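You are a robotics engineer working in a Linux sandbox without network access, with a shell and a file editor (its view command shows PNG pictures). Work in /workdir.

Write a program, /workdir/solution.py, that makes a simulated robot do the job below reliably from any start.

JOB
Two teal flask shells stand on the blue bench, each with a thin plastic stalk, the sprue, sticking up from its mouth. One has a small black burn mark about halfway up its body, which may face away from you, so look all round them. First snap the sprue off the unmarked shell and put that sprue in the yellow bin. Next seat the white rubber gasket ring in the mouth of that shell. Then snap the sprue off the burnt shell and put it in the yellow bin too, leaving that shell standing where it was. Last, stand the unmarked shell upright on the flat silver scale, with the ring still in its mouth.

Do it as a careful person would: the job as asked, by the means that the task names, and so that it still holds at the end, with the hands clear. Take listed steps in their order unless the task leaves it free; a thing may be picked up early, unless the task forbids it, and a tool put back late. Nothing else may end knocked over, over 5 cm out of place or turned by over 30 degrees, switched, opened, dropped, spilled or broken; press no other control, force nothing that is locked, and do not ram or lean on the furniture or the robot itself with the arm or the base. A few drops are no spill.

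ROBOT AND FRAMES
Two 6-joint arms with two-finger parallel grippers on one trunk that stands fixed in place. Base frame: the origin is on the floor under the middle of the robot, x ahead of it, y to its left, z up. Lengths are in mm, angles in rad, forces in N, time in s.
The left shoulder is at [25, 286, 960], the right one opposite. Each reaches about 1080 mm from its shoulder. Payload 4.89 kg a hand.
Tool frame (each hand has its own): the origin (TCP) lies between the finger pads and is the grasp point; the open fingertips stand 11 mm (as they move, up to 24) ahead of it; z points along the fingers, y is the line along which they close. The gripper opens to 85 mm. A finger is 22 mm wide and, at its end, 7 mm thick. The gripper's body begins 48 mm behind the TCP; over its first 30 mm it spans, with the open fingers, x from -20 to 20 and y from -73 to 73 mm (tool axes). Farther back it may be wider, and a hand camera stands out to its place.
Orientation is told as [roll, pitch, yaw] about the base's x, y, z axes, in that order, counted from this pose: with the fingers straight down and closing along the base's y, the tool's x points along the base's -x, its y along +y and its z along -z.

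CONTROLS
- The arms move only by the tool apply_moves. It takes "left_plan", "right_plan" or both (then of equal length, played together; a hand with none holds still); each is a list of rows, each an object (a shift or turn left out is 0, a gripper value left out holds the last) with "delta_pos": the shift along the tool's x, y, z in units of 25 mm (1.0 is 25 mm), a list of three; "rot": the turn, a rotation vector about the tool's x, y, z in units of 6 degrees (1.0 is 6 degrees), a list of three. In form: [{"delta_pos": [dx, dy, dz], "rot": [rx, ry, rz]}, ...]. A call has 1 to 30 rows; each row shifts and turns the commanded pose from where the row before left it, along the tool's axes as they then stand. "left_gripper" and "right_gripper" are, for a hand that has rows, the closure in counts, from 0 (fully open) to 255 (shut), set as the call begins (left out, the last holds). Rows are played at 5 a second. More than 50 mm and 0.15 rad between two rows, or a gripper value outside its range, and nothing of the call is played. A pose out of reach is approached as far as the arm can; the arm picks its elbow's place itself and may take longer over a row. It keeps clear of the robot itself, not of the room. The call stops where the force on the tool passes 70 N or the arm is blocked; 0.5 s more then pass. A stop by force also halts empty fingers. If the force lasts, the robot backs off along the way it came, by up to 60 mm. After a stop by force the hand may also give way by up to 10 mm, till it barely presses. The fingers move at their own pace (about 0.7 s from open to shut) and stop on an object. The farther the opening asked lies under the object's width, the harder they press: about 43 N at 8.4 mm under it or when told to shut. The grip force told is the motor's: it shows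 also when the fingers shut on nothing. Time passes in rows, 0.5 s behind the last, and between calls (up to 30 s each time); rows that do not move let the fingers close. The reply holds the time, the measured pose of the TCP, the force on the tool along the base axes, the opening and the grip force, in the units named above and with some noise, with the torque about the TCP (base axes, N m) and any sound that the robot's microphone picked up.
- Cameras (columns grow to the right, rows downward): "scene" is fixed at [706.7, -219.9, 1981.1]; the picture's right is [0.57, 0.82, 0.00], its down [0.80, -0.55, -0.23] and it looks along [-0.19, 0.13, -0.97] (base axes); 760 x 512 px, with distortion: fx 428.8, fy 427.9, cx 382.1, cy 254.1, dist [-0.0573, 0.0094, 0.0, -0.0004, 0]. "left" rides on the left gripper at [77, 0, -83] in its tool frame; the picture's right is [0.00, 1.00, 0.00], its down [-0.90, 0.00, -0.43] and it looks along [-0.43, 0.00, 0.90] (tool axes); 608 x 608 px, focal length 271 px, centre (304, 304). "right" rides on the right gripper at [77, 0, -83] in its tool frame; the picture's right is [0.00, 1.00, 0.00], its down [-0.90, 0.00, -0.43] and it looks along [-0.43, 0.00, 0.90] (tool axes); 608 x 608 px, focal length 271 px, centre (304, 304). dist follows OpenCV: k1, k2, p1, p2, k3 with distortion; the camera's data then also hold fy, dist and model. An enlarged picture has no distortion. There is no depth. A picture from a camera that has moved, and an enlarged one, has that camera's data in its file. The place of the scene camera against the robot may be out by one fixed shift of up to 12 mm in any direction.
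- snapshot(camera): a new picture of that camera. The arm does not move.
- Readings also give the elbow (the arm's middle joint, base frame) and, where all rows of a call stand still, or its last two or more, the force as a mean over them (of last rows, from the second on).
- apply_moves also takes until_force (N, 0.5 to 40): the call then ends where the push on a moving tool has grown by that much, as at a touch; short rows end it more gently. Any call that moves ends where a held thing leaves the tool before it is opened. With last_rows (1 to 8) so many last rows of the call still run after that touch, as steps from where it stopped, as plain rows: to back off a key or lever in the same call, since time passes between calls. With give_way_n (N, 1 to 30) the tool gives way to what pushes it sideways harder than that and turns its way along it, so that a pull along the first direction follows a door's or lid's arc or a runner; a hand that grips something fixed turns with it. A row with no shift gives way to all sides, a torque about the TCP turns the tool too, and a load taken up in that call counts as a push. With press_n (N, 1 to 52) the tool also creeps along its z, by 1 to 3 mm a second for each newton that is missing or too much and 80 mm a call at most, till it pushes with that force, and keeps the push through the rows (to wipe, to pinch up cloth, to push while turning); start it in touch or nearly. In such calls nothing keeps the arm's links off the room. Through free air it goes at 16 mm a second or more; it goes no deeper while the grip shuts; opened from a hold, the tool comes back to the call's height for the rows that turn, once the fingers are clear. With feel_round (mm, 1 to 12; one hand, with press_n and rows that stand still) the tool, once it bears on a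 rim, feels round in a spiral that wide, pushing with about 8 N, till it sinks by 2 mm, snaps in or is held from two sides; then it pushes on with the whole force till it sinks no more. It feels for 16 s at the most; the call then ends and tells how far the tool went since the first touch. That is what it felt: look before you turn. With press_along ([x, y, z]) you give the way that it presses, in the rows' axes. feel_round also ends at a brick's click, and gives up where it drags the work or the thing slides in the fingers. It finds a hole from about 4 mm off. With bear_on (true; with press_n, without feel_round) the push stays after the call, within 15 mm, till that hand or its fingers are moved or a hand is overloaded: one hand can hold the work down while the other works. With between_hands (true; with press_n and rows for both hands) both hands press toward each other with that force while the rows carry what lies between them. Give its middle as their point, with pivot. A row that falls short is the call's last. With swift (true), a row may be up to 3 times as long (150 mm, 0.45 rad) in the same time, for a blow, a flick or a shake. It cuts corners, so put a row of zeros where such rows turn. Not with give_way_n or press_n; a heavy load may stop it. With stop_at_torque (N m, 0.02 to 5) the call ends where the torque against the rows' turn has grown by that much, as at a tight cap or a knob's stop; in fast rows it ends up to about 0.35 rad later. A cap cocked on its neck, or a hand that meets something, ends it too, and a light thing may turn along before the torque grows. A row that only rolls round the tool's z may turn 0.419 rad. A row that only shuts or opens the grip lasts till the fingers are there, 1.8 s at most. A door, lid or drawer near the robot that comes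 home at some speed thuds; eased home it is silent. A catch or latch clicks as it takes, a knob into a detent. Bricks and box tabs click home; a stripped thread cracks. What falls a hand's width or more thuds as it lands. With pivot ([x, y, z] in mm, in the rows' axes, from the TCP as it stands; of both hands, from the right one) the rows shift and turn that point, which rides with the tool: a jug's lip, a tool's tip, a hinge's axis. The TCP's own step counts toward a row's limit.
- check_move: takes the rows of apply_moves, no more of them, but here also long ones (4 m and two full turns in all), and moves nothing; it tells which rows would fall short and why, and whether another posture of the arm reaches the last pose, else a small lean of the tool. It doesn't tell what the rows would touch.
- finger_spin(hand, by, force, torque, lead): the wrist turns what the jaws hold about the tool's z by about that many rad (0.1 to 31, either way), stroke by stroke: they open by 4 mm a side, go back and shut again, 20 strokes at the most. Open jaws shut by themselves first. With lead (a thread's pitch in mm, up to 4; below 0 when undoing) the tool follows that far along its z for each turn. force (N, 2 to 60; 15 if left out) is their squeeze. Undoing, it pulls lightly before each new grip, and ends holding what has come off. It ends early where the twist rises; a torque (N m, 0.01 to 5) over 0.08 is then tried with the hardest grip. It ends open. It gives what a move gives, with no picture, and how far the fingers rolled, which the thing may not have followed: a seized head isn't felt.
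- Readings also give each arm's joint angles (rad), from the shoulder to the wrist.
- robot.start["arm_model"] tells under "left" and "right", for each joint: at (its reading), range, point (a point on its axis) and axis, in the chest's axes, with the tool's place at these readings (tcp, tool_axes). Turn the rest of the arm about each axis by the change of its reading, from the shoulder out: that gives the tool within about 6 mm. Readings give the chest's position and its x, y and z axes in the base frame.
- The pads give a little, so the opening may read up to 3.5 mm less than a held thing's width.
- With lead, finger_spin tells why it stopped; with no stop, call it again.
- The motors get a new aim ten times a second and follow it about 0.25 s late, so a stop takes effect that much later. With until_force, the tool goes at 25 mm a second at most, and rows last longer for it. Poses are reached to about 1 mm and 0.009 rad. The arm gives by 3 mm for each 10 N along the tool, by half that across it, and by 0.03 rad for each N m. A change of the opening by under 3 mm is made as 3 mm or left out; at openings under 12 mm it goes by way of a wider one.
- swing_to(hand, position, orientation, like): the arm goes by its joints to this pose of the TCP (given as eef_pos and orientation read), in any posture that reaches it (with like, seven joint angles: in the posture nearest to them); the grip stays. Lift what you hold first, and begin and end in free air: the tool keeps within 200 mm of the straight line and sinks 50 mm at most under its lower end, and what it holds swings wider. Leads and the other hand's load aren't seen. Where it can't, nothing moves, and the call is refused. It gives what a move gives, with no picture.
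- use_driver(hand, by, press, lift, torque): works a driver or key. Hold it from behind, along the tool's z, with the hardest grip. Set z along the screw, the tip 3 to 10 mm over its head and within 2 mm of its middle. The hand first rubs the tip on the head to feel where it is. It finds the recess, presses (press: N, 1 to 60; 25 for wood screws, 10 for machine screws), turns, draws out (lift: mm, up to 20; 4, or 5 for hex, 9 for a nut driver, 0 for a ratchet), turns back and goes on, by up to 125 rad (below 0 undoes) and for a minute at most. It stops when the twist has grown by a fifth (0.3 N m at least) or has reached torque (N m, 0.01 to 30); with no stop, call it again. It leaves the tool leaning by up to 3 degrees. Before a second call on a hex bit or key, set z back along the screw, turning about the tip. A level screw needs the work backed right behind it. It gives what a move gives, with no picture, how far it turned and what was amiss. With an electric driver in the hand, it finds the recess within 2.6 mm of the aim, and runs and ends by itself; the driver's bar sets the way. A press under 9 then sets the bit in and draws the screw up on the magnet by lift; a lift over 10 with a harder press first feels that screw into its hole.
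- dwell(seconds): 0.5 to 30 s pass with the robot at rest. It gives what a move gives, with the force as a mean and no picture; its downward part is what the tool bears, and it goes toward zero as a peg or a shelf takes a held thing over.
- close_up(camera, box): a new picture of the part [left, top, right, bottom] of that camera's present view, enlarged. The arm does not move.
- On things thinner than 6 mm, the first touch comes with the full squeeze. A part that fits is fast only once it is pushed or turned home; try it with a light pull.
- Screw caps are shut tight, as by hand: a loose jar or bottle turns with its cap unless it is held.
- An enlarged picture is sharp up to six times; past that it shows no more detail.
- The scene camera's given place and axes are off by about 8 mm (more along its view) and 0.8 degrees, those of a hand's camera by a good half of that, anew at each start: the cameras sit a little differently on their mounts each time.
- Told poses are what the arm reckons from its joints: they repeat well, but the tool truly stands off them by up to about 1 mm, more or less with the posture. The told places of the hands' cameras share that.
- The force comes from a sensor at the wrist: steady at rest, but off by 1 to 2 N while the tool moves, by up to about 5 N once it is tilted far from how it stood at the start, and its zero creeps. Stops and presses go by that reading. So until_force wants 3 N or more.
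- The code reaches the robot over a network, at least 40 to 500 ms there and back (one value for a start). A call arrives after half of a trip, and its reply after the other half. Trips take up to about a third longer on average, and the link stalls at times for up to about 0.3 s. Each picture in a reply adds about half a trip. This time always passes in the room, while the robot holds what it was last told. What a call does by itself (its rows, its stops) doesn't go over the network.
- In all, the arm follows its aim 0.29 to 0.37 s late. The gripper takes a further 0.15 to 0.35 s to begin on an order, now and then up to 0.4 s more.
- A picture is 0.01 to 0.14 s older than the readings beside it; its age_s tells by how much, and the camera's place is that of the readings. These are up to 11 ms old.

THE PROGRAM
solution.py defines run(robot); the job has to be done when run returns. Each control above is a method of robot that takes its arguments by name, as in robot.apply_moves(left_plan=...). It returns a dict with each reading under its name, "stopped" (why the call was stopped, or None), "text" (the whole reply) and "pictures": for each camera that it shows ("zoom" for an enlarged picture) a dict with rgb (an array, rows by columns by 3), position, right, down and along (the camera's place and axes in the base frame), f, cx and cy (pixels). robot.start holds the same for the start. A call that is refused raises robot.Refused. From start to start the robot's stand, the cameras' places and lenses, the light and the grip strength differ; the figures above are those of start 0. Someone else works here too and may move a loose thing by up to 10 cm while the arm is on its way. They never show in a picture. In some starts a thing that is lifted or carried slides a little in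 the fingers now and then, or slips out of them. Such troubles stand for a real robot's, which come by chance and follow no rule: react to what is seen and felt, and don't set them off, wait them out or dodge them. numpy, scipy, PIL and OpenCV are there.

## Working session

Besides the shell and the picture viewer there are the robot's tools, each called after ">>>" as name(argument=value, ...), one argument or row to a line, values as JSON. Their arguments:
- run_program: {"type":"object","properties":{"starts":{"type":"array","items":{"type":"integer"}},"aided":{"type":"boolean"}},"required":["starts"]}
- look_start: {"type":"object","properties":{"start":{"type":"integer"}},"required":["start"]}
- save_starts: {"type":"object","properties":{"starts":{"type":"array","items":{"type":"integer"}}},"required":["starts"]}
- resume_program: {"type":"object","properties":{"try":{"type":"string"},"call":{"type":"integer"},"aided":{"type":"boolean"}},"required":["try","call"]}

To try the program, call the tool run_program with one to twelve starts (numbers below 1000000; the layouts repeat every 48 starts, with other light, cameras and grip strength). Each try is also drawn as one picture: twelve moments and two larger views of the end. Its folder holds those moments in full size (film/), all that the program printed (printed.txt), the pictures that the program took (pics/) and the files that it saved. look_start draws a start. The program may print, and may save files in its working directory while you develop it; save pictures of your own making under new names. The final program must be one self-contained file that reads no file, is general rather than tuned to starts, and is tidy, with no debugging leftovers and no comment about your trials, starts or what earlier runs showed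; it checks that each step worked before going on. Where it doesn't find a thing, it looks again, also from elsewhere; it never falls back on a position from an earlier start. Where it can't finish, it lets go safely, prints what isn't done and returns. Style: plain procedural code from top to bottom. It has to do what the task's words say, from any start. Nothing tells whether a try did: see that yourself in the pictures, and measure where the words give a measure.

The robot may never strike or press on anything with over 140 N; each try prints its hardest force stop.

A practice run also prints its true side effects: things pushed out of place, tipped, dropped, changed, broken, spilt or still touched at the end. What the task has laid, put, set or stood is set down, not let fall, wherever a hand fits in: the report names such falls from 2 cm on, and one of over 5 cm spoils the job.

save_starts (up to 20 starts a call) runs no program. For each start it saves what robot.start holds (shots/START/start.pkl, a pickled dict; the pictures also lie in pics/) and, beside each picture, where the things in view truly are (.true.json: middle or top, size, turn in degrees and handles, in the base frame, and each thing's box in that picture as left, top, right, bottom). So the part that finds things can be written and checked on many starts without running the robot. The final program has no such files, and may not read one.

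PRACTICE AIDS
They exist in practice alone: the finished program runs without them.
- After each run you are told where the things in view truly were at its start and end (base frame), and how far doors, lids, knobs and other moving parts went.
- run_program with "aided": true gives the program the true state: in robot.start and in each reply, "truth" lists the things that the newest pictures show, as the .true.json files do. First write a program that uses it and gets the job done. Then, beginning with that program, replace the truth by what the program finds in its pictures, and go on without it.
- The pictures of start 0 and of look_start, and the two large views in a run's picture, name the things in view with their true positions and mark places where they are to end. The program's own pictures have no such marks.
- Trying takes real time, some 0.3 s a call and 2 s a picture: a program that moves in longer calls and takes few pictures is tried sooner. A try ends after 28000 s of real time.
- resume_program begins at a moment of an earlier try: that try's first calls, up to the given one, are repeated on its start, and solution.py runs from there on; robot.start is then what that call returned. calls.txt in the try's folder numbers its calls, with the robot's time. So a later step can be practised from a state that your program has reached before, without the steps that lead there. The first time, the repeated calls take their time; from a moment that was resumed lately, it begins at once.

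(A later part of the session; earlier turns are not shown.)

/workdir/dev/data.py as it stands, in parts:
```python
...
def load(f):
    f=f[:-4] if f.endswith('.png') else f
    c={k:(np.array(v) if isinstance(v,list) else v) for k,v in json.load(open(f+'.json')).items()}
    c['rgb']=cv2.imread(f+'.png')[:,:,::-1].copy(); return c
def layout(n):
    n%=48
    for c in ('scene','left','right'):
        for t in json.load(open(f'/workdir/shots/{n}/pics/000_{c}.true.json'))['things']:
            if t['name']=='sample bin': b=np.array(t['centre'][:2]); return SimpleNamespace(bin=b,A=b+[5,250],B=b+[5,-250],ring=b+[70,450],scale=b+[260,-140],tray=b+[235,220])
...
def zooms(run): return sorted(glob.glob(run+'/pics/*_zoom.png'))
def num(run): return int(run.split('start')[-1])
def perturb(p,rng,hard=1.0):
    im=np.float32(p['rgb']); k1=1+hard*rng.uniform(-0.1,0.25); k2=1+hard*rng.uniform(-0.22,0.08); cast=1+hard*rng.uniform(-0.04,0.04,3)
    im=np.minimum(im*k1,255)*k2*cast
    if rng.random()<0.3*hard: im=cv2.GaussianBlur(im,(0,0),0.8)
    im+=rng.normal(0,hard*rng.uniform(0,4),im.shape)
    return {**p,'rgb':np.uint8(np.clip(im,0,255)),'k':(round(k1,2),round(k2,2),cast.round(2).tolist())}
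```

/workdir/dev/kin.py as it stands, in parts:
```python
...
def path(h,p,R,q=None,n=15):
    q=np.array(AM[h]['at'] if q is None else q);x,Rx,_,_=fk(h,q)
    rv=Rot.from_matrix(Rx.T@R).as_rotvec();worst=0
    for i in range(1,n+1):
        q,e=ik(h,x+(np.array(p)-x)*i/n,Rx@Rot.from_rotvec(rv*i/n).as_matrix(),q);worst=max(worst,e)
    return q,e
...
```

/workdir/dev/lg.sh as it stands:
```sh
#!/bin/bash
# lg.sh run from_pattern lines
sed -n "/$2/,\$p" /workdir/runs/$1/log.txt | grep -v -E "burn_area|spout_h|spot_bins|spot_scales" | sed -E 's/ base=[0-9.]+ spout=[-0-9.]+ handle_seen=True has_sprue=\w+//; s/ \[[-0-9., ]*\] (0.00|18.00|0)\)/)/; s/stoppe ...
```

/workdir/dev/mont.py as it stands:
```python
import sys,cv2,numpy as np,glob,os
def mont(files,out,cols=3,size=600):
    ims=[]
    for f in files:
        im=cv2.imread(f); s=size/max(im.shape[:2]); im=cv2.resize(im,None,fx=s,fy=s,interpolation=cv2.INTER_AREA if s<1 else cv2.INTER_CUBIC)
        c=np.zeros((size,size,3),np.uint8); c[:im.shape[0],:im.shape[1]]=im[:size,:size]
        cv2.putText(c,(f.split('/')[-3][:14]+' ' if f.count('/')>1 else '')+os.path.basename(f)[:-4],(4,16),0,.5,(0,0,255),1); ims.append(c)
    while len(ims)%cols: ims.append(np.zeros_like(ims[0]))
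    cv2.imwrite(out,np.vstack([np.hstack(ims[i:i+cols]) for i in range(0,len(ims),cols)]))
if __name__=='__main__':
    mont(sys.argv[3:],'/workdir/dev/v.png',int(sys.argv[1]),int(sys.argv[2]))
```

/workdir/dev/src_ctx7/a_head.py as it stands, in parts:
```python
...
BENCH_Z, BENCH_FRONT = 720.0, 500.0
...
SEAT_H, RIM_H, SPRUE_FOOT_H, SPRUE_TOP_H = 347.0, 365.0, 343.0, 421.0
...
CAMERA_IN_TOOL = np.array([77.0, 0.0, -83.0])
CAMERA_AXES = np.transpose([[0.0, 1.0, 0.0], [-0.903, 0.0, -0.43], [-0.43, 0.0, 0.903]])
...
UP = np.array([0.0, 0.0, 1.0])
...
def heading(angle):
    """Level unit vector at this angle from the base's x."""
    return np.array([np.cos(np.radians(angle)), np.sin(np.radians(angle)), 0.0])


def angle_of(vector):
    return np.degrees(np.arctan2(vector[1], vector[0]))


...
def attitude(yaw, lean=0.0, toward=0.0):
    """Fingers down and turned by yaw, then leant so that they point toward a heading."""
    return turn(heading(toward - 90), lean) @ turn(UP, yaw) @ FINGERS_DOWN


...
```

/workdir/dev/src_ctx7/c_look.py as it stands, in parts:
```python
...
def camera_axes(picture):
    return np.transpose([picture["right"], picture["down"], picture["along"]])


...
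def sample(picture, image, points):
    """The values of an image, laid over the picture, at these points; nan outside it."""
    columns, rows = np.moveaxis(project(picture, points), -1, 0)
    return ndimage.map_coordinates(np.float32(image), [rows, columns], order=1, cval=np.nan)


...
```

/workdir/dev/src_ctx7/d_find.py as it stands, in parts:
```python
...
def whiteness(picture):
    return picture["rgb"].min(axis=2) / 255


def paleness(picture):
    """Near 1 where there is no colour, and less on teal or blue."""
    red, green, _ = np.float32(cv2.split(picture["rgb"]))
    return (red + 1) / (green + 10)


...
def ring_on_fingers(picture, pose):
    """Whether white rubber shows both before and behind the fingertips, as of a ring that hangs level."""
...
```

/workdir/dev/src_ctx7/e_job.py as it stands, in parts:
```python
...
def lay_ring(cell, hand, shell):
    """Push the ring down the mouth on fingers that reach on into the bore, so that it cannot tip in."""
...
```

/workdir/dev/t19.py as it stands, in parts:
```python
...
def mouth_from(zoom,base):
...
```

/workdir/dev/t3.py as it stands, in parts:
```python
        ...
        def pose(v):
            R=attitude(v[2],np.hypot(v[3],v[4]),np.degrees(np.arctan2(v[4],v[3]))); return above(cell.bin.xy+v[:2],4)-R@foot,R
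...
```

>>> resume_program(
  try="063_start209",
  call=110,
  aided=true,
)

```text
start 209: the program ran to its end; ended at 524 s after 185 calls; force stops 0; side effects: none; picture: runs/066_start209/film.png
truly, at the start (base frame, mm): untrimmed flask shell middle [635.0, 176.0, 903.0], turned -90.0 degrees; sprue middle [635.0, 200.0, 1102.0], turned -90.0 degrees; sample bin middle [630.0, -50.0, 782.0], turned 0.0 degrees; gasket ring middle [700.0, 400.0, 723.0]; shell top [635.0, 200.0, 1067.0], turned -90.0 degrees; flask shell with a black burn mark middle [635.0, -324.0, 903.0], turned -90.0 degrees; sprue middle [635.0, -300.0, 1102.0], turned -90.0 degrees; bench scale middle [890.0, -190.0, 729.0], turned -90.0 degrees
truly, at the end (base frame, mm): untrimmed flask shell middle [636.0, 177.0, 903.0], turned -90.0 degrees; sprue middle [596.0, -64.0, 727.0], turned 171.0 degrees; sample bin middle [630.0, -50.0, 782.0], turned 0.0 degrees; gasket ring middle [636.0, 216.0, 1081.0]; shell top [636.0, 201.0, 1067.0], turned -90.0 degrees; flask shell with a black burn mark middle [635.0, -324.0, 903.0], turned -90.0 degrees; sprue middle [635.0, -300.0, 1102.0], turned -90.0 degrees; bench scale middle [890.0, -190.0, 729.0], turned -90.0 degrees
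V1 (0, 0) [0, 0, 40] [41, 41, 40, 40] top 44 -> [0, 0, 9] [6, 5, 14, 10] top 19
V2 (0, 0) [-3, 1, 36] [29, 28, 45, 42] top 55 -> [0, 0, 7] [4, 4, 13, 5] top 18
V3 (0, 0) [0, 0, 8] [3, 6, 14, 6] top 19 -> [0, -1, 9] [4, 4, 13, 14] top 19
V1 (2, 0) [1, 0, 36] [27, 31, 46, 43] top 54 -> [1, 5, 10] [25, 23, -3, -4] top 38
V2 (2, 0) [2, 14, 13] [29, 25, 0, 1] top 38 -> [2, 11, 11] [24, 26, -2, -1] top 40
V3 (2, 0) [1, 13, 13] [2, 29, 23, -5] top 37 -> [0, 11, 11] [0, 28, 22, -4] top 36
V1 (0, 2) [0, 15, 14] [2, 32, 27, -1] top 40 -> [0, 10, 11] [2, 26, 23, -5] top 35
V2 (0, 2) [1, 13, 12] [-1, 27, 26, -3] top 37 -> [0, 6, 6] [-8, 18, 18, -6] top 27
V3 (0, 2) [1, 13, 12] [-2, 27, 26, -3] top 37 -> [0, 8, 7] [20, 23, -6, -10] top 32
t 523.7 {'snap_sprue': 0, 'pick_up_ring': 0, 'take_ring': 9, 'press_ring': 0, 'carry_shell': 0, 'look_round': 0, 'find_bin': 0, 'find': 0}
```

```bash
cd /workdir && python3 dev/mont.py 3 400 $(ls runs/066_start209/pics/*_zoom.png | tail -9 | head -3)
```

```text
(no output)
```

View /workdir/dev/v.png

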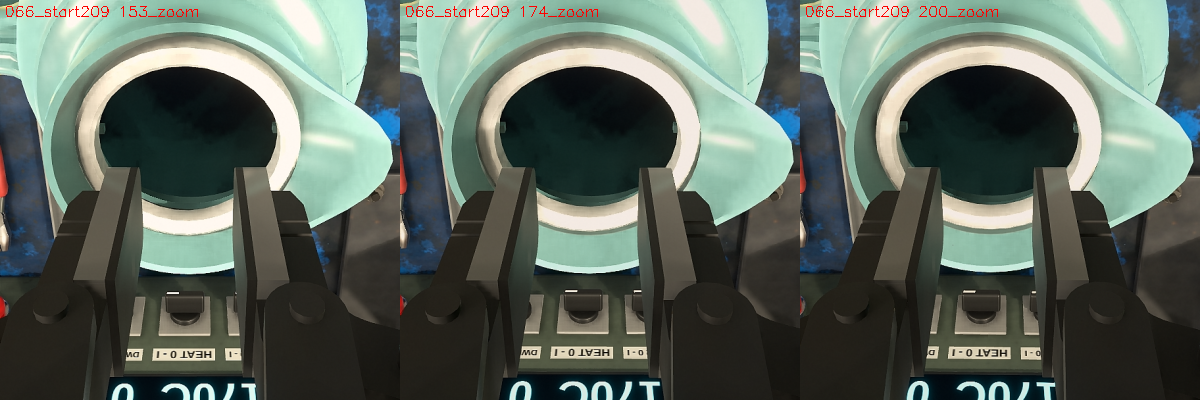

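```bash
cd /workdir && cat > dev/t35.py <<'E'
exec(open('/workdir/dev/data.py').read())
import re,os
for run in sorted(glob.glob('runs/05[0-4]*')+glob.glob('runs/063*')):
    if not os.path.exists(run+'/log.txt'): continue
    L=open(run+'/log.txt').read().split('\n')
    idx=[i for i,l in enumerate(L) if 'lay_ring(' in l]
    if not idx: continue
    i=idx[0]
    xy=np.array(re.search(r'xy=\[(.*?), (.*?)\]',L[i]).groups(),float)
    pos=[l for l in L[:i] if 'ring_on_fingers' in l][-1]
    m=re.search(r'\(\[(.*?), (.*?), (.*?)\]',pos); p=np.array(m.groups(),float) if m else None
    nxt=[l for l in L[i:] if 'gasket_fit' in l]
    if not nxt: continue
    g=re.search(r'xy=\[(.*?), (.*?)\] radius=([\d.]+).*cover=([\d.]+) xy=\[(.*?), (.*?)\] radius=([\d.]+)',nxt[0]); g=np.array(g.groups(),float)
    lay=layout(num(run))
    print(run[5:],(xy-lay.A).round(1),'tcp',None if p is None else (p[:2]-lay.A).round(1),'rin',g[2],'rout',g[6],'shift',(g[:2]-xy).round(1), 'stop' if '!!' in L[i-1] else '')
E
python3 dev/t35.py
```

```text
050_start39 [-0.1 -0.3] tcp [ 0.1 -0.5] rin 26.24 rout 31.77 shift [-0.5 -1.9] 
050_start40 [-0.4  0.7] tcp [-0.3  0.8] rin 24.45 rout 30.25 shift [-0.1 -0.1] 
050_start41 [-0.6 -0.2] tcp [-1.  -0.4] rin 25.37 rout 30.65 shift [-0.2  0. ] 
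050_start42 [-1.9 -0.9] tcp [-1.7 -1. ] rin 24.43 rout 30.36 shift [-0.1 -0.1] 
050_start44 [ 0.5 -0.6] tcp [ 0.7 -0.3] rin 27.52 rout 33.15 shift [ 0.7 -0.9] 
051_start43 [ 1.4 -0.3] tcp [ 1.2 -0.7] rin 25.46 rout 30.71 shift [-0.1 -0.1] 
051_start44 [ 0.6 -0.4] tcp [ 0.4 -0.2] rin 24.24 rout 29.87 shift [ 0.1 -0.2] 
051_start45 [ 0.9 -2. ] tcp [ 0.9 -2.5] rin 24.39 rout 29.59 shift [-0.2 -0.1] 
051_start46 [ 0.6 -0.7] tcp [ 0.4 -1.2] rin 24.34 rout 29.73 shift [-0.1 -0.1] 
051_start47 [-0.6  0.2] tcp [-0.7 -0.4] rin 24.32 rout 30.14 shift [0.1 0.7] 
051_start48 [-0.7 -0.8] tcp [-0.2 -0.5] rin 24.35 rout 29.77 shift [0.3 0.1] 
052_start43 [ 1.6 -0.7] tcp [ 2.4 -0.8] rin 24.43 rout 29.87 shift [ 0.1 -0.4] 
052_start46 [ 0.1 -0.6] tcp [-0.1 -0.6] rin 25.3 rout 30.68 shift [ 0.  -0.1] 
052_start49 [ 0.6 -1.1] tcp [ 0.8 -0.7] rin 24.3 rout 29.97 shift [ 0.3 -0.2] 
052_start50 [ 0.8 -1.5] tcp [ 0.7 -0.8] rin 24.32 rout 29.79 shift [-0.4  0. ] 
052_start51 [-0.7  1.1] tcp [-0.7  1.1] rin 24.41 rout 29.64 shift [ 0.2 -0.1] 
052_start52 [-0.5 -0.5] tcp [-0.8 -0.8] rin 24.39 rout 30.71 shift [-0.3  0.1] 
052_start53 [-0.3  0.1] tcp [-0.1  0.4] rin 26.12 rout 32.0 shift [0.1 1.3] 
052_start54 [-0.3 -0.3] tcp [-0.7 -0.5] rin 25.41 rout 30.74 shift [0.2 0. ] 
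054_start55 [ 0.1 -1.5] tcp [ 0.2 -0.5] rin 24.3 rout 29.97 shift [ 0.  -0.3] 
054_start56 [ 0.7 -0.4] tcp [ 0.9 -0.4] rin 25.49 rout 30.71 shift [0.4 0.3] 
054_start57 [0.5 1.1] tcp [1.2 1.1] rin 24.28 rout 30.01 shift [0.2 0.1] 
054_start58 [-0.3 -0.5] tcp [-0.3 -0.7] rin 25.72 rout 31.25 shift [-0.5  0. ] stop
054_start59 [ 1. -1.] tcp [ 0.7 -0.8] rin 24.3 rout 30.08 shift [0.  0.2] 
054_start60 [-1.7 -0.5] tcp [-1.8 -0.3] rin 27.61 rout 33.15 shift [ 0.3 -1.4] 
054_start61 [ 2.2 -0.9] tcp [ 2.4 -0.5] rin 25.32 rout 30.72 shift [0.  0.2] 
054_start62 [ 0.5 -0.2] tcp [0.7 0.2] rin 24.42 rout 29.83 shift [-0.1 -0.1] 
054_start63 [ 1.4 -0.3] tcp [ 1.1 -0.5] rin 23.34 rout 28.55 shift [ 0.3 -2.7] 
054_start64 [-0.9  0.8] tcp [-0.7  0.8] rin 24.39 rout 30.3 shift [-0.3  0.5] 
054_start65 [3.1 0.6] tcp [3.2 0.6] rin 24.45 rout 30.36 shift [-0.4  0.3] 
054_start66 [-2.4  0. ] tcp [-2.7  0.1] rin 24.3 rout 29.81 shift [0.2 0.1] 
063_start201 [1.3 0. ] tcp [2.3 0.1] rin 25.31 rout 30.51 shift [0.2 0.3] 
063_start209 [1.6 0.5] tcp [1.  0.9] rin 23.0 rout 28.57 shift [3.1 0.9] 
063_start46 [ 0.4 -0.9] tcp [-0.1 -0.7] rin 24.33 rout 29.92 shift [0.  0.3] 
063_start60 [-1.8 -0.3] tcp [-1.8  0.2] rin 25.36 rout 30.69 shift [-0.3 -0.1] 
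```

```bash
cd /workdir && grep -l ring_on_fingers dev/t*.py; cat $(grep -l ring_on_fingers dev/t*.py | tail -1)
```

```text
dev/t14.py
dev/t29.py
dev/t31.py
dev/t34.py
dev/t35.py
dev/trace.py


# ================= development trace (not part of the final program)
import functools, time as _time
_LOG=[]; _CELL=[None]
def _fmt(v):
    if isinstance(v,SimpleNamespace): return '{'+' '.join(f'{k}={_fmt(x)}' for k,x in vars(v).items() if k not in('zoom','picture','seat') and not isinstance(x,dict))+'}' if not hasattr(v,'robot') else ''
    if isinstance(v,np.ndarray): return str(np.round(v,1).tolist()) if v.size<5 else 'M'
    if isinstance(v,(float,np.floating)): return f'{v:.2f}'
    if isinstance(v,(tuple,list)): return '('+','.join(_fmt(x) for x in v[:4])+')'
    if isinstance(v,dict): return 'pic'
    if callable(v): return ''
    return str(v)
def _log(s): _LOG.append(f"{_CELL[0].reading['t'] if _CELL[0] else 0:6.1f} c{_N[0]} {s}")
_N=[0]; _COUNT={}
def _wrap(name):
    f=globals()[name]
    def g(*a,**k):
        _COUNT[name]=_COUNT.get(name,0)+1
        try: r=f(*a,**k)
        except Exception as e: _log(f'{name} RAISED {e!r}'); raise
        extra=''
        if name=='touch_down': extra=' at '+_fmt(tool_pose(a[0],a[1])[0])
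        _log(f"{name}({' '.join(filter(None,map(_fmt,a)))[:90]}) -> {_fmt(r)}{extra}"); return r
    globals()[name]=g
for _n in 'take_collar find measure_mouth spout_heading stays_put calibrate look_round burn_area take_handle take_stalk break_off snap_sprue bin_pose lay_in_bin recover_sprue trim pick_up_ring ring_on_fingers lay_ring press_ring gasket_fit is_seated plan_carry carry_shell touch_down new_litter across_bore take_ring put_ring_down drag_ring spot_bins spot_scales spot_rings spot_sprues find_bin'.split(): _wrap(_n)
class _Robot:
    def __init__(s,r): s.r=r; s.start=r.start; s.Refused=r.Refused; s.seen={}
    def __getattr__(s,n):
        def call(**k):
            _N[0]+=1; r=getattr(s.r,n)(**k)
            odd=[l for l in r['text'].split('\n') if l.startswith(('stopped','heard','the ')) or 'short' in l]
            if odd or r.get('stopped'):
                _log(f"!! {[o[:60] if 'changed' in o else o for o in odd]}")
                if (r.get('stopped') and 'changed' not in r['stopped']) or 'thud' in r['text']: print('c',_N[0],odd)
            for t in r.get('truth',[]):
                if 'centre' in t and t['name']!='sprue':
                    c=np.array(t['centre'],float)
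                    if np.linalg.norm(c-s.seen.get(t['name'],c))>2: _log(f"   truth {t['name']} {t['centre']} {t.get('yaw')} {t.get('tilt')}")
                    s.seen[t['name']]=c
            return r
        return call
_new_cell=new_cell
def new_cell(robot):
    _CELL[0]=_new_cell(robot); return _CELL[0]
_run=run
def run(robot):
    try: _run(_Robot(robot))
    finally:
        open('log.txt','w').write('\n'.join(_LOG)+'\n')
        usual=dict(snap_sprue=2,recover_sprue=0,pick_up_ring=1,take_ring=1,put_ring_down=0,drag_ring=0,press_ring=1,carry_shell=1,look_round=2,find_bin=4,find=16)
        print('t',_CELL[0].reading['t'],{k:_COUNT.get(k,0) for k in usual if _COUNT.get(k,0)!=usual[k]})
```

```bash
cd /workdir && cat dev/t34.py; cat dev/t31.py | head -30
```

```text
import sys; sys.argv=['x']
exec(open('/workdir/dev/t11.py').read().split("if __name__")[0])
cv2.setNumThreads(1)
CASTS=[(0,0),(0.08,0),(-0.08,0),(0,0.05),(0,-0.05),'p1','p2','bright']
def cast(p,k):
    if k=='bright': return {**p,'rgb':np.uint8(np.clip(p['rgb']*1.3,0,255))}
    if isinstance(k,str): return perturb(p,np.random.default_rng(int(p['rgb'][:9,:9].sum())+int(k[1])))
    return {**p,'rgb':np.uint8(np.clip(p['rgb']*np.array([1+k[0],1+k[1],1-k[0]]),0,255))}
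def t_bin(p,xy,area):
    r=spot_bins(p,area); return (apart(r[0].xy,xy),r[0].misfit) if r else (99,99)
def t_top(p,xy,base):
    f=spot_mouths(p,around(xy,144),base)
    if not f: return (99,999,0)
    s=spout_heading(p,f[0].xy,base)
    return (apart(f[0].xy,xy),999 if s is None else s,len(f))
def t_fingers(p,pos,pose): return (ring_on_fingers({**p,'position':pos},pose),)
def one(a):
    kind,it=a; p=load(it[0]); fn=globals()['t_'+kind.split('_')[0]]
    return it[0],np.array([fn(cast(p,k),*it[1:]) for k in CASTS],float)
items=classify(['062*','054*']); items['bin']=[(f,xy,around(xy,335)) for f,xy in items['bin']]
items['fingers']=[('runs/'+d[0],d[4],(d[5],d[6])) for d in pickle.load(open('dev/res_fing.pkl','rb'))]
S,H=pickle.load(open('/workdir/dev/res_scale3.pkl','rb'))
items['bin_scene']=[(f,layout(n).bin,BENCH_AREA) for n,f in S.items() if 'runs' in f]
for run in glob.glob('runs/062*')+glob.glob('runs/054*'):
    L=layout(num(run))
    for j in sorted(glob.glob(run+'/pics/*t.json')):
        if 'true' in j or '/000' in j: continue
        c=json.load(open(j)); pos=np.array(c['position'])
        for xy,b in ((L.A,0),(L.B,0),(L.scale,18)):
            if abs(pos[2]-720-555-b)<6 and apart(pos,xy)<25: items['top'].append((j[:-5],xy,b))
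        if 'left' in j and apart(pos,L.bin)<200 and 950<pos[2]<1100: items['bin_hover'].append((j[:-5],L.bin,around(L.bin,260)))
print({k:len(v) for k,v in items.items()})
for kind in ('fingers','bin','bin_hover','bin_scene','top'):
    with Pool(2) as P: r=P.map(one,[(kind,it) for it in items[kind]])
    a=np.array([x[1] for x in r]); print(kind,len(a),flush=True)
    if kind=='fingers': print((a[:,:,0]<1).sum(0))
    elif kind=='top': print('lost',(a[:,:,0]>35).sum(0),'spout off',(np.abs(a[:,:,1]-a[:,:1,1])>4).sum(0),'none',(a[:,:,1]==999).sum(0),'extra',(a[:,:,2]>1).sum(0))
    else: print('bad',(a[:,:,0]>(70 if 'scene' in kind else 20)).sum(0),'err95',np.percentile(a[:,:,0],95,axis=0).round())
__name__='x'
exec(open('/workdir/dev/t19.py').read())
def calib(run):
    zs=zooms(run)[:2]; a,b=[mouth_from(load(f),0) for f in zs]
    return np.r_[(a.xy-b.xy)/2,208*(1-54/(a.radius+b.radius))]@attitude(-90)
data=[]
for run in sorted(sum([glob.glob('runs/'+p) for p in ('030*','036*','05[0124]*','062*')],[])):
    try: e=calib(run)
    except Exception as x: continue
    for j in sorted(glob.glob(run+'/pics/*_left.json')):
        if '/000' in j: continue
        c=json.load(open(j)); R=camera_axes(c)@CAMERA_AXES.T; tcp=np.array(c['position'])-R@CAMERA_IN_TOOL; h=tcp[2]-BENCH_Z
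        if R[2,2]>-0.995 or min(abs(h-58),abs(h-SEAT_H-60))>4: continue
        p=load(j[:-5]); p['position']=p['position']-R@e
        row=[]
        for side in (1,-1):
            strip=tcp+np.array([[(side*x,y,19.0) for y in range(-8,9,2)] for x in range(22,33)])@R.T
            W=np.percentile(sample(p,whiteness(p),strip),25,axis=1); P=np.percentile(sample(p,paleness(p),strip),25,axis=1)
            k=(np.minimum(P-0.83,W-0.37)).argmax(); row+=[P[k],W[k],22+k]
        data.append((j[5:-5],h,ring_on_fingers(p,(tcp,R)),row,p['position'],tcp,R))
pickle.dump(data,open('dev/res_fing.pkl','wb'))
data.sort(key=lambda d:min(d[3][0]-0.83,d[3][1]-0.37,d[3][3]-0.83,d[3][4]-0.37))
print(len(data))
for d in data[:26]: print(d[0],round(d[1]),d[2],np.round(d[3],2))
a=np.array([d[3] for d in data if d[2]]); print(np.percentile(a,[0,5,50,95,100],axis=0))
```

```bash
cd /workdir && cat > dev/t36.py <<'E'
__name__='x'
exec(open('/workdir/dev/t19.py').read())
def calib(run):
    zs=zooms(run)[:2]; a,b=[mouth_from(load(f),0) for f in zs]
    return np.r_[(a.xy-b.xy)/2,208*(1-54/(a.radius+b.radius))]@attitude(-90)
data=[(d[0],d[4],d[5],d[6]) for d in pickle.load(open('dev/res_fing.pkl','rb'))]
for run in sorted(glob.glob('runs/063*')):
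    e=calib(run)
    for j in sorted(glob.glob(run+'/pics/*_left.json')):
        if '/000' in j: continue
        c=json.load(open(j)); R=camera_axes(c)@CAMERA_AXES.T; tcp=np.array(c['position'])-R@CAMERA_IN_TOOL; h=tcp[2]-BENCH_Z
        if R[2,2]>-0.995 or min(abs(h-58),abs(h-SEAT_H-60))>4: continue
        data.append((j[5:-5],np.array(c['position'])-R@e,tcp,R))
pickle.dump(data,open('dev/res_fing2.pkl','wb'))
rows=[];ims=[]
for f,pos,tcp,R in data:
    p=load('runs/'+f); p['position']=pos
    rubber=(paleness(p)>0.76)&(whiteness(p)>0.35)
    ext=[]
    for side in (1,-1):
        ys=np.arange(24,42,0.5)
        g=tcp+np.array([[(x,side*y,17.0) for x in range(0,22)] for y in ys])@R.T
        s=sample(p,rubber,g).sum(axis=1)>=2.5
        k=np.argmin(s) if not s.all() else len(ys)-1
        ext.append(ys[k])
    rows.append((f,ring_on_fingers(p,(tcp,R)),*ext))
    g=tcp+np.array([[(x,y,17.0) for y in np.arange(-45,45,.5)] for x in np.arange(40,-40,-.5)])@R.T
    ims.append(np.uint8(np.nan_to_num(np.dstack([sample(p,p['rgb'][...,c],g) for c in (2,1,0)]))))
o=np.argsort([r[2]+r[3] for r in rows])
for i in list(o[:14])+list(o[-6:]): print(rows[i])
print(np.percentile([r[2]+r[3] for r in rows],[5,25,50,75,95]),len(rows))
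sel=[ims[i].copy() for i in list(o[:14])+list(o[-6:])]
for im in sel:
    for y in (-33,33): cv2.line(im,(90+2*y,30),(90+2*y,80),(0,0,255),1)
cv2.imwrite('dev/v.png',cv2.resize(np.vstack([np.hstack(sel[i:i+5]) for i in range(0,20,5)]),None,fx=1.6,fy=1.6))
E
python3 dev/t36.py
```

```text
('054_start57/pics/119_left', True, np.float64(30.5), np.float64(34.5))
('054_start57/pics/130_left', True, np.float64(30.5), np.float64(34.5))
('063_start209/pics/304_left', True, np.float64(41.5), np.float64(24.0))
('063_start209/pics/264_left', False, np.float64(41.5), np.float64(24.0))
('036_start30/pics/115_left', True, np.float64(34.0), np.float64(34.0))
('052_start49/pics/121_left', True, np.float64(34.0), np.float64(34.5))
('036_start36/pics/128_left', True, np.float64(34.0), np.float64(34.5))
('036_start35/pics/121_left', True, np.float64(35.0), np.float64(33.5))
('052_start53/pics/121_left', True, np.float64(34.5), np.float64(34.5))
('062_start207/pics/117_left', True, np.float64(34.0), np.float64(35.0))
('054_start64/pics/118_left', True, np.float64(34.0), np.float64(35.0))
('054_start62/pics/120_left', True, np.float64(34.5), np.float64(34.5))
('036_start36/pics/119_left', True, np.float64(34.0), np.float64(35.0))
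('036_start35/pics/133_left', True, np.float64(35.5), np.float64(33.5))
('052_start43/pics/131_left', True, np.float64(41.5), np.float64(37.0))
('030_start26/pics/124_left', True, np.float64(41.5), np.float64(37.0))
('054_start63/pics/129_left', True, np.float64(41.5), np.float64(38.5))
('054_start63/pics/238_left', True, np.float64(41.5), np.float64(39.5))
('052_start52/pics/127_left', True, np.float64(41.5), np.float64(41.5))
('051_start47/pics/129_left', True, np.float64(41.5), np.float64(41.5))
[68.5 70.  71.5 72.5 77.5] 138
```

View /workdir/dev/v.png

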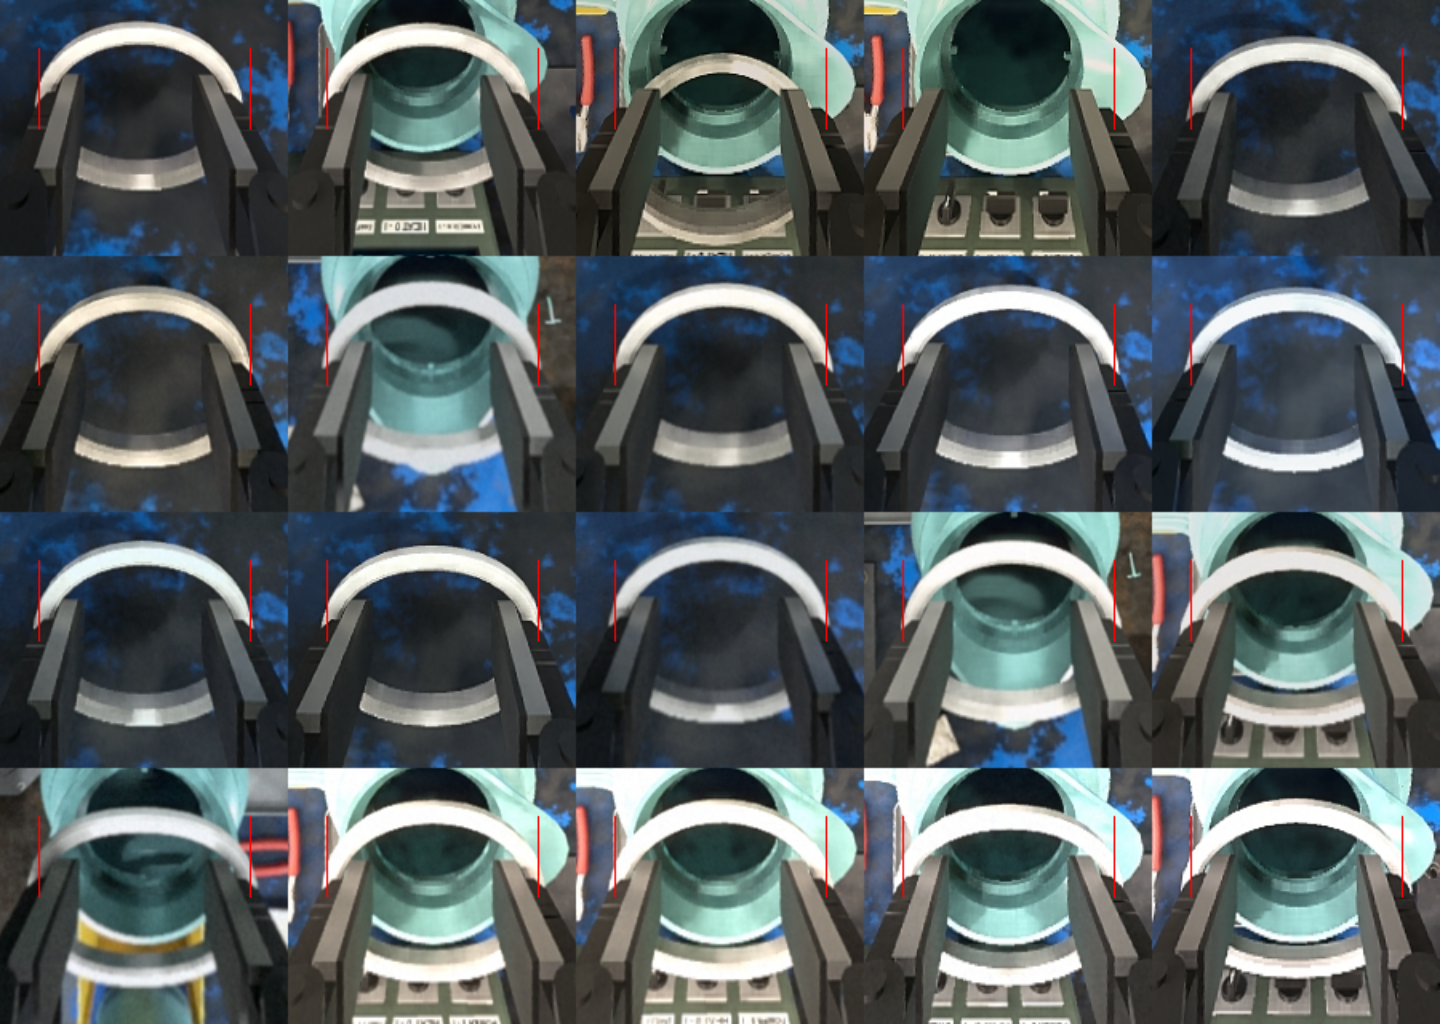

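```bash
cd /workdir && python3 - <<'E'
exec(open('/workdir/dev/data.py').read())
for n in ('124_left','253_left','284_left','296_left','304_left'):
    c=json.load(open(f'runs/063_start209/pics/{n}.json')); R=camera_axes(c)@CAMERA_AXES.T; print(n,np.array(c['position'])-R@CAMERA_IN_TOOL,R[:,2],angle_of(R[:,0]))
E
sed -n '243,256p' runs/063_start209/calls.txt | tr '\n' ';'; echo; sed -n '90,100p' runs/063_start209/calls.txt | tr '\n' ';'; cat runs/063_start209/printed.txt
```

```text
124_left [701.53 401.12 776.97] [ 0.  0. -1.] -179.99778317628267
253_left [696.25 393.83 776.64] [-0.  0. -1.] 90.21972211981185
284_left [774.51 520.05 842.28] [-0.01  0.   -1.  ] -119.94934682314081
296_left [774.64 518.12 776.87] [-0.  0. -1.] -119.9768220078648
304_left [ 638.62  205.37 1126.08] [ 0.  0. -1.] -179.99458037532773
243 481.6 s apply_moves;244 481.8 s snapshot;245 482.1 s close_up;246 485.0 s apply_moves;247 488.6 s apply_moves;248 489.8 s apply_moves;249 491.0 s apply_moves;250 492.3 s apply_moves;251 494.8 s apply_moves;252 496.4 s apply_moves;253 497.9 s apply_moves;254 499.5 s apply_moves;255 499.6 s snapshot;256 503.0 s apply_moves;
90 178.0 s snapshot;91 178.3 s close_up;92 181.2 s apply_moves;93 184.8 s apply_moves;94 186.1 s apply_moves;95 187.3 s apply_moves;96 189.7 s apply_moves;97 191.1 s apply_moves;98 192.5 s apply_moves;99 194.1 s apply_moves;100 194.3 s snapshot;Stopped because the ring was not found: the ring is not seated; the burnt shell's sprue is not in the bin; the unmarked shell is not on the scale.
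t 600.9 {'snap_sprue': 1, 'pick_up_ring': 4, 'take_ring': 6, 'put_ring_down': 5, 'carry_shell': 0, 'find_bin': 2, 'find': 21}
```

```bash
cd /workdir && cat > dev/t37.py <<'E'
exec(open('/workdir/dev/data.py').read())
CASTS=[(0,0),(0.08,0),(-0.08,0),(0,0.05),(0,-0.05),'p1','p2','bright','dark']
def cast(p,k):
    if k=='bright': return {**p,'rgb':np.uint8(np.clip(p['rgb']*1.3,0,255))}
    if k=='dark': return {**p,'rgb':np.uint8(np.clip(p['rgb']*0.75,0,255))}
    if isinstance(k,str): return perturb(p,np.random.default_rng(int(p['rgb'][:9,:9].sum())+int(k[1])))
    return {**p,'rgb':np.uint8(np.clip(p['rgb']*np.array([1+k[0],1+k[1],1-k[0]]),0,255))}
def width(p,pose):
    rubber=(paleness(p)>0.76)&(whiteness(p)>0.35)
    g=np.array([[(x,y,19.0) for y in range(-40,41)] for x in range(0,37)])
    s=sample(p,rubber,pose[0]+g@pose[1].T)
    return (s.sum(axis=0)>2).sum()
rows=[]
for f,pos,tcp,R in pickle.load(open('dev/res_fing2.pkl','rb')):
    p=load('runs/'+f); p['position']=pos
    rows.append((f,[width(cast(p,k),(tcp,R)) for k in CASTS],[int(ring_on_fingers(cast(p,k),(tcp,R))) for k in CASTS]))
rows.sort(key=lambda r:min(r[1]))
for r in rows[:14]: print(r[0],np.array(r[1]),np.array(r[2]))
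for r in rows:
    if '063_start209' in r[0]: print(r[0],np.array(r[1]))
E
python3 dev/t37.py
```

```text
063_start209/pics/264_left [35 59 29 30 46 40 40 45 32] [0 0 0 0 0 0 0 0 0]
054_start57/pics/119_left [66 66 66 66 66 66 66 66 66] [1 1 1 1 1 1 1 1 1]
054_start57/pics/130_left [68 72 68 68 71 68 68 76 68] [1 1 1 1 1 1 1 1 1]
036_start30/pics/115_left [69 70 69 69 69 70 69 70 69] [1 1 1 1 1 1 1 1 1]
036_start35/pics/121_left [70 70 70 70 70 70 71 70 69] [1 1 1 1 1 1 1 1 1]
052_start49/pics/121_left [69 69 69 69 69 69 69 69 69] [1 1 1 1 1 1 1 1 1]
052_start49/pics/130_left [71 78 69 70 76 75 70 81 70] [1 1 1 1 1 1 1 1 1]
063_start209/pics/296_left [73 72 72 73 72 81 69 81 70] [1 1 1 1 1 1 1 1 1]
063_start209/pics/304_left [74 74 69 73 74 74 74 81 74] [1 1 1 1 1 1 1 1 1]
036_start34/pics/120_left [70 70 70 70 70 70 70 71 70] [1 1 1 1 1 1 1 1 1]
036_start36/pics/119_left [70 70 70 70 70 70 71 70 70] [1 1 1 1 1 1 1 1 1]
036_start38/pics/121_left [70 70 70 70 70 70 70 71 70] [1 1 1 1 1 1 1 1 1]
051_start45/pics/123_left [70 70 70 70 70 71 70 76 70] [1 1 1 1 1 1 1 1 1]
052_start53/pics/121_left [70 71 70 70 70 70 70 71 70] [1 1 1 1 1 1 1 1 1]
063_start209/pics/264_left [35 59 29 30 46 40 40 45 32]
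063_start209/pics/296_left [73 72 72 73 72 81 69 81 70]
063_start209/pics/304_left [74 74 69 73 74 74 74 81 74]
063_start209/pics/124_left [77 77 73 77 77 77 77 77 73]
063_start209/pics/253_left [75 76 74 75 76 80 79 79 74]
063_start209/pics/135_left [81 81 81 81 81 81 81 81 81]
```

```bash
cd /workdir && cat > dev/t38.py <<'E'
exec(open('/workdir/dev/t37.py').read().split('def width')[0])
def prof(p,pose,ang):
    rubber=(paleness(p)>0.76)&(whiteness(p)>0.35)
    rs=np.arange(20,42)
    g=np.array([[r*heading(ang+d)+19*UP for d in range(-8,9,2)] for r in rs])
    return sample(p,rubber,pose[0]+g@pose[1].T).mean(axis=1)
rows=[]
for f,pos,tcp,R in pickle.load(open('dev/res_fing2.pkl','rb')):
    p=load('runs/'+f); p['position']=pos
    P=[[prof(cast(p,k),(tcp,R),a) for a in (55,-55)] for k in CASTS]
    P=np.array(P); top=np.where(P>0.7,np.arange(20,42),0).max(axis=2).min(axis=1)
    rows.append((f,top,P[0]))
rows.sort(key=lambda r:min(r[1]))
for r in rows[:12]: print(r[0],r[1],*[''.join('#' if v>.7 else '.' for v in x) for x in r[2]])
E
python3 dev/t38.py
```

```text
063_start209/pics/264_left [ 0 36  0  0 36 37  0 39  0] ...........########### ......................
063_start209/pics/304_left [25 25 25 25 25 24 24 25 24] ######.........####### ######................
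063_start209/pics/296_left [27 27 27 27 27 27 27 27 27] #.######..############ ..######..............
030_start30/pics/212_left [30 30 30 30 30 30 30 30 28] ....#######........... ....#######...........
030_start30/pics/116_left [31 31 31 31 31 30 31 31 30] .....#######.......... .....#######..........
030_start30/pics/141_left [31 31 31 31 31 31 31 31 30] .....#######.......... .....#######..........
030_start30/pics/163_left [31 30 30 31 31 30 30 31 30] .....#######.......... .....#######..........
030_start30/pics/188_left [30 30 30 30 30 30 30 30 30] ....#######........... ....#######...........
030_start30/pics/235_left [30 30 30 30 30 30 30 30 30] ....#######........... ....#######...........
051_start48/pics/121_left [31 31 31 31 31 31 30 32 30] ......#######......... ......######..........
054_start60/pics/124_left [31 31 30 30 31 31 31 31 31] .....#######.......... .....#######..........
054_start66/pics/122_left [31 31 31 31 31 31 31 31 30] ......######.......... ......#######.........
```

```bash
cd /workdir && dev/lg.sh 054_start63 "lay_ring" 60 150 | grep -E "lay_ring|press_ring|take_ring|put_ring|ring_on|gasket_fit|across|!!" | uniq -f2 | head -30; python3 dev/mont.py 4 450 $(ls runs/054_start63/pics/*_zoom.png | sed -n '18,25p')
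```

```text
 214.9 c113 lay_ring(left {xy=[586.4, 149.7]}) -> None
 217.9 c117 gasket_fit({xy=[586.7, 147.0] radius=23.34 dark=0.27}) -> {cover=0.78 xy=[587.1, 147.2] radius=28.55 misfit=0.90}
 217.9 c117 across_bore({xy=[586.7, 147.0] radius=23.34 dark=0.27}) -> None
 217.9 c117 gasket_fit({xy=[586.7, 147.0] radius=23.34 dark=0.27}) -> {cover=0.78 xy=[587.1, 147.2] radius=28.55 misfit=0.90}
 254.7 c137 press_ring(left {xy=[586.4, 149.7]}) -> None
 258.4 c141 gasket_fit({xy=[586.9, 147.6] radius=23.58 dark=0.27}) -> {cover=0.30 xy=[587.1, 147.3] radius=28.08 misfit=1.06}
 258.4 c141 across_bore({xy=[586.9, 147.6] radius=23.58 dark=0.27}) -> None
 258.4 c141 gasket_fit({xy=[586.9, 147.6] radius=23.58 dark=0.27}) -> {cover=0.30 xy=[587.1, 147.3] radius=28.08 misfit=1.06}
 268.3 c147 take_ring(left ([586.4, 149.7, 1090.0],M) 44.00) -> None
 286.7 c155 !! ['touch 4
 289.5 c156 put_ring_down(left) -> None
 295.6 c160 gasket_fit({xy=[587.2, 149.5] radius=26.98 dark=0.27}) -> {cover=0.41 xy=[589.8, 145.5] radius=31.24 misfit=2.26}
 295.6 c160 across_bore({xy=[587.2, 149.5] radius=26.98 dark=0.27}) -> [583.8, 152.4, 1067.0]
 295.6 c160 gasket_fit({xy=[587.2, 149.5] radius=26.98 dark=0.27}) -> {cover=0.41 xy=[589.8, 145.5] radius=31.24 misfit=2.26}
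 309.0 c168 take_ring(left ([586.4, 149.7, 1090.0],M) 44.00) -> None
 320.5 c173 !! ['touch 13
 330.0 c178 !! ['touch 5
 333.2 c179 put_ring_down(left) -> None
 339.1 c183 gasket_fit({xy=[588.3, 149.6] radius=27.00 dark=0.27}) -> {cover=0.00 xy=[588.1, 147.9] radius=28.28 misfit=1.69}
 339.1 c183 across_bore({xy=[588.3, 149.6] radius=27.00 dark=0.27}) -> None
 353.9 c193 !! ['touch 5
 360.5 c196 take_ring(left ([660.1, 356.0, 743.0],M) 39.00) -> None
 360.5 c197 ring_on_fingers(pic ([659.8, 355.8, 777.7],M)) -> True
 372.9 c205 ring_on_fingers(pic ([587.9, 149.7, 1127.1],M)) -> True
 393.2 c211 lay_ring(left {xy=[588.2, 149.5]}) -> None
 396.9 c215 gasket_fit({xy=[588.2, 149.7] radius=24.43 dark=0.27}) -> {cover=1.00 xy=[588.0, 149.5] radius=30.26 misfit=0.59}
 396.9 c215 across_bore({xy=[588.2, 149.7] radius=24.43 dark=0.27}) -> None
 396.9 c215 gasket_fit({xy=[588.2, 149.7] radius=24.43 dark=0.27}) -> {cover=1.00 xy=[588.0, 149.5] radius=30.26 misfit=0.59}
 437.0 c238 press_ring(left {xy=[588.2, 149.7]}) -> None
 440.7 c242 gasket_fit({xy=[588.3, 149.6] radius=25.62 dark=0.27}) -> {cover=1.00 xy=[588.4, 149.3] radius=30.73 misfit=0.17}
```

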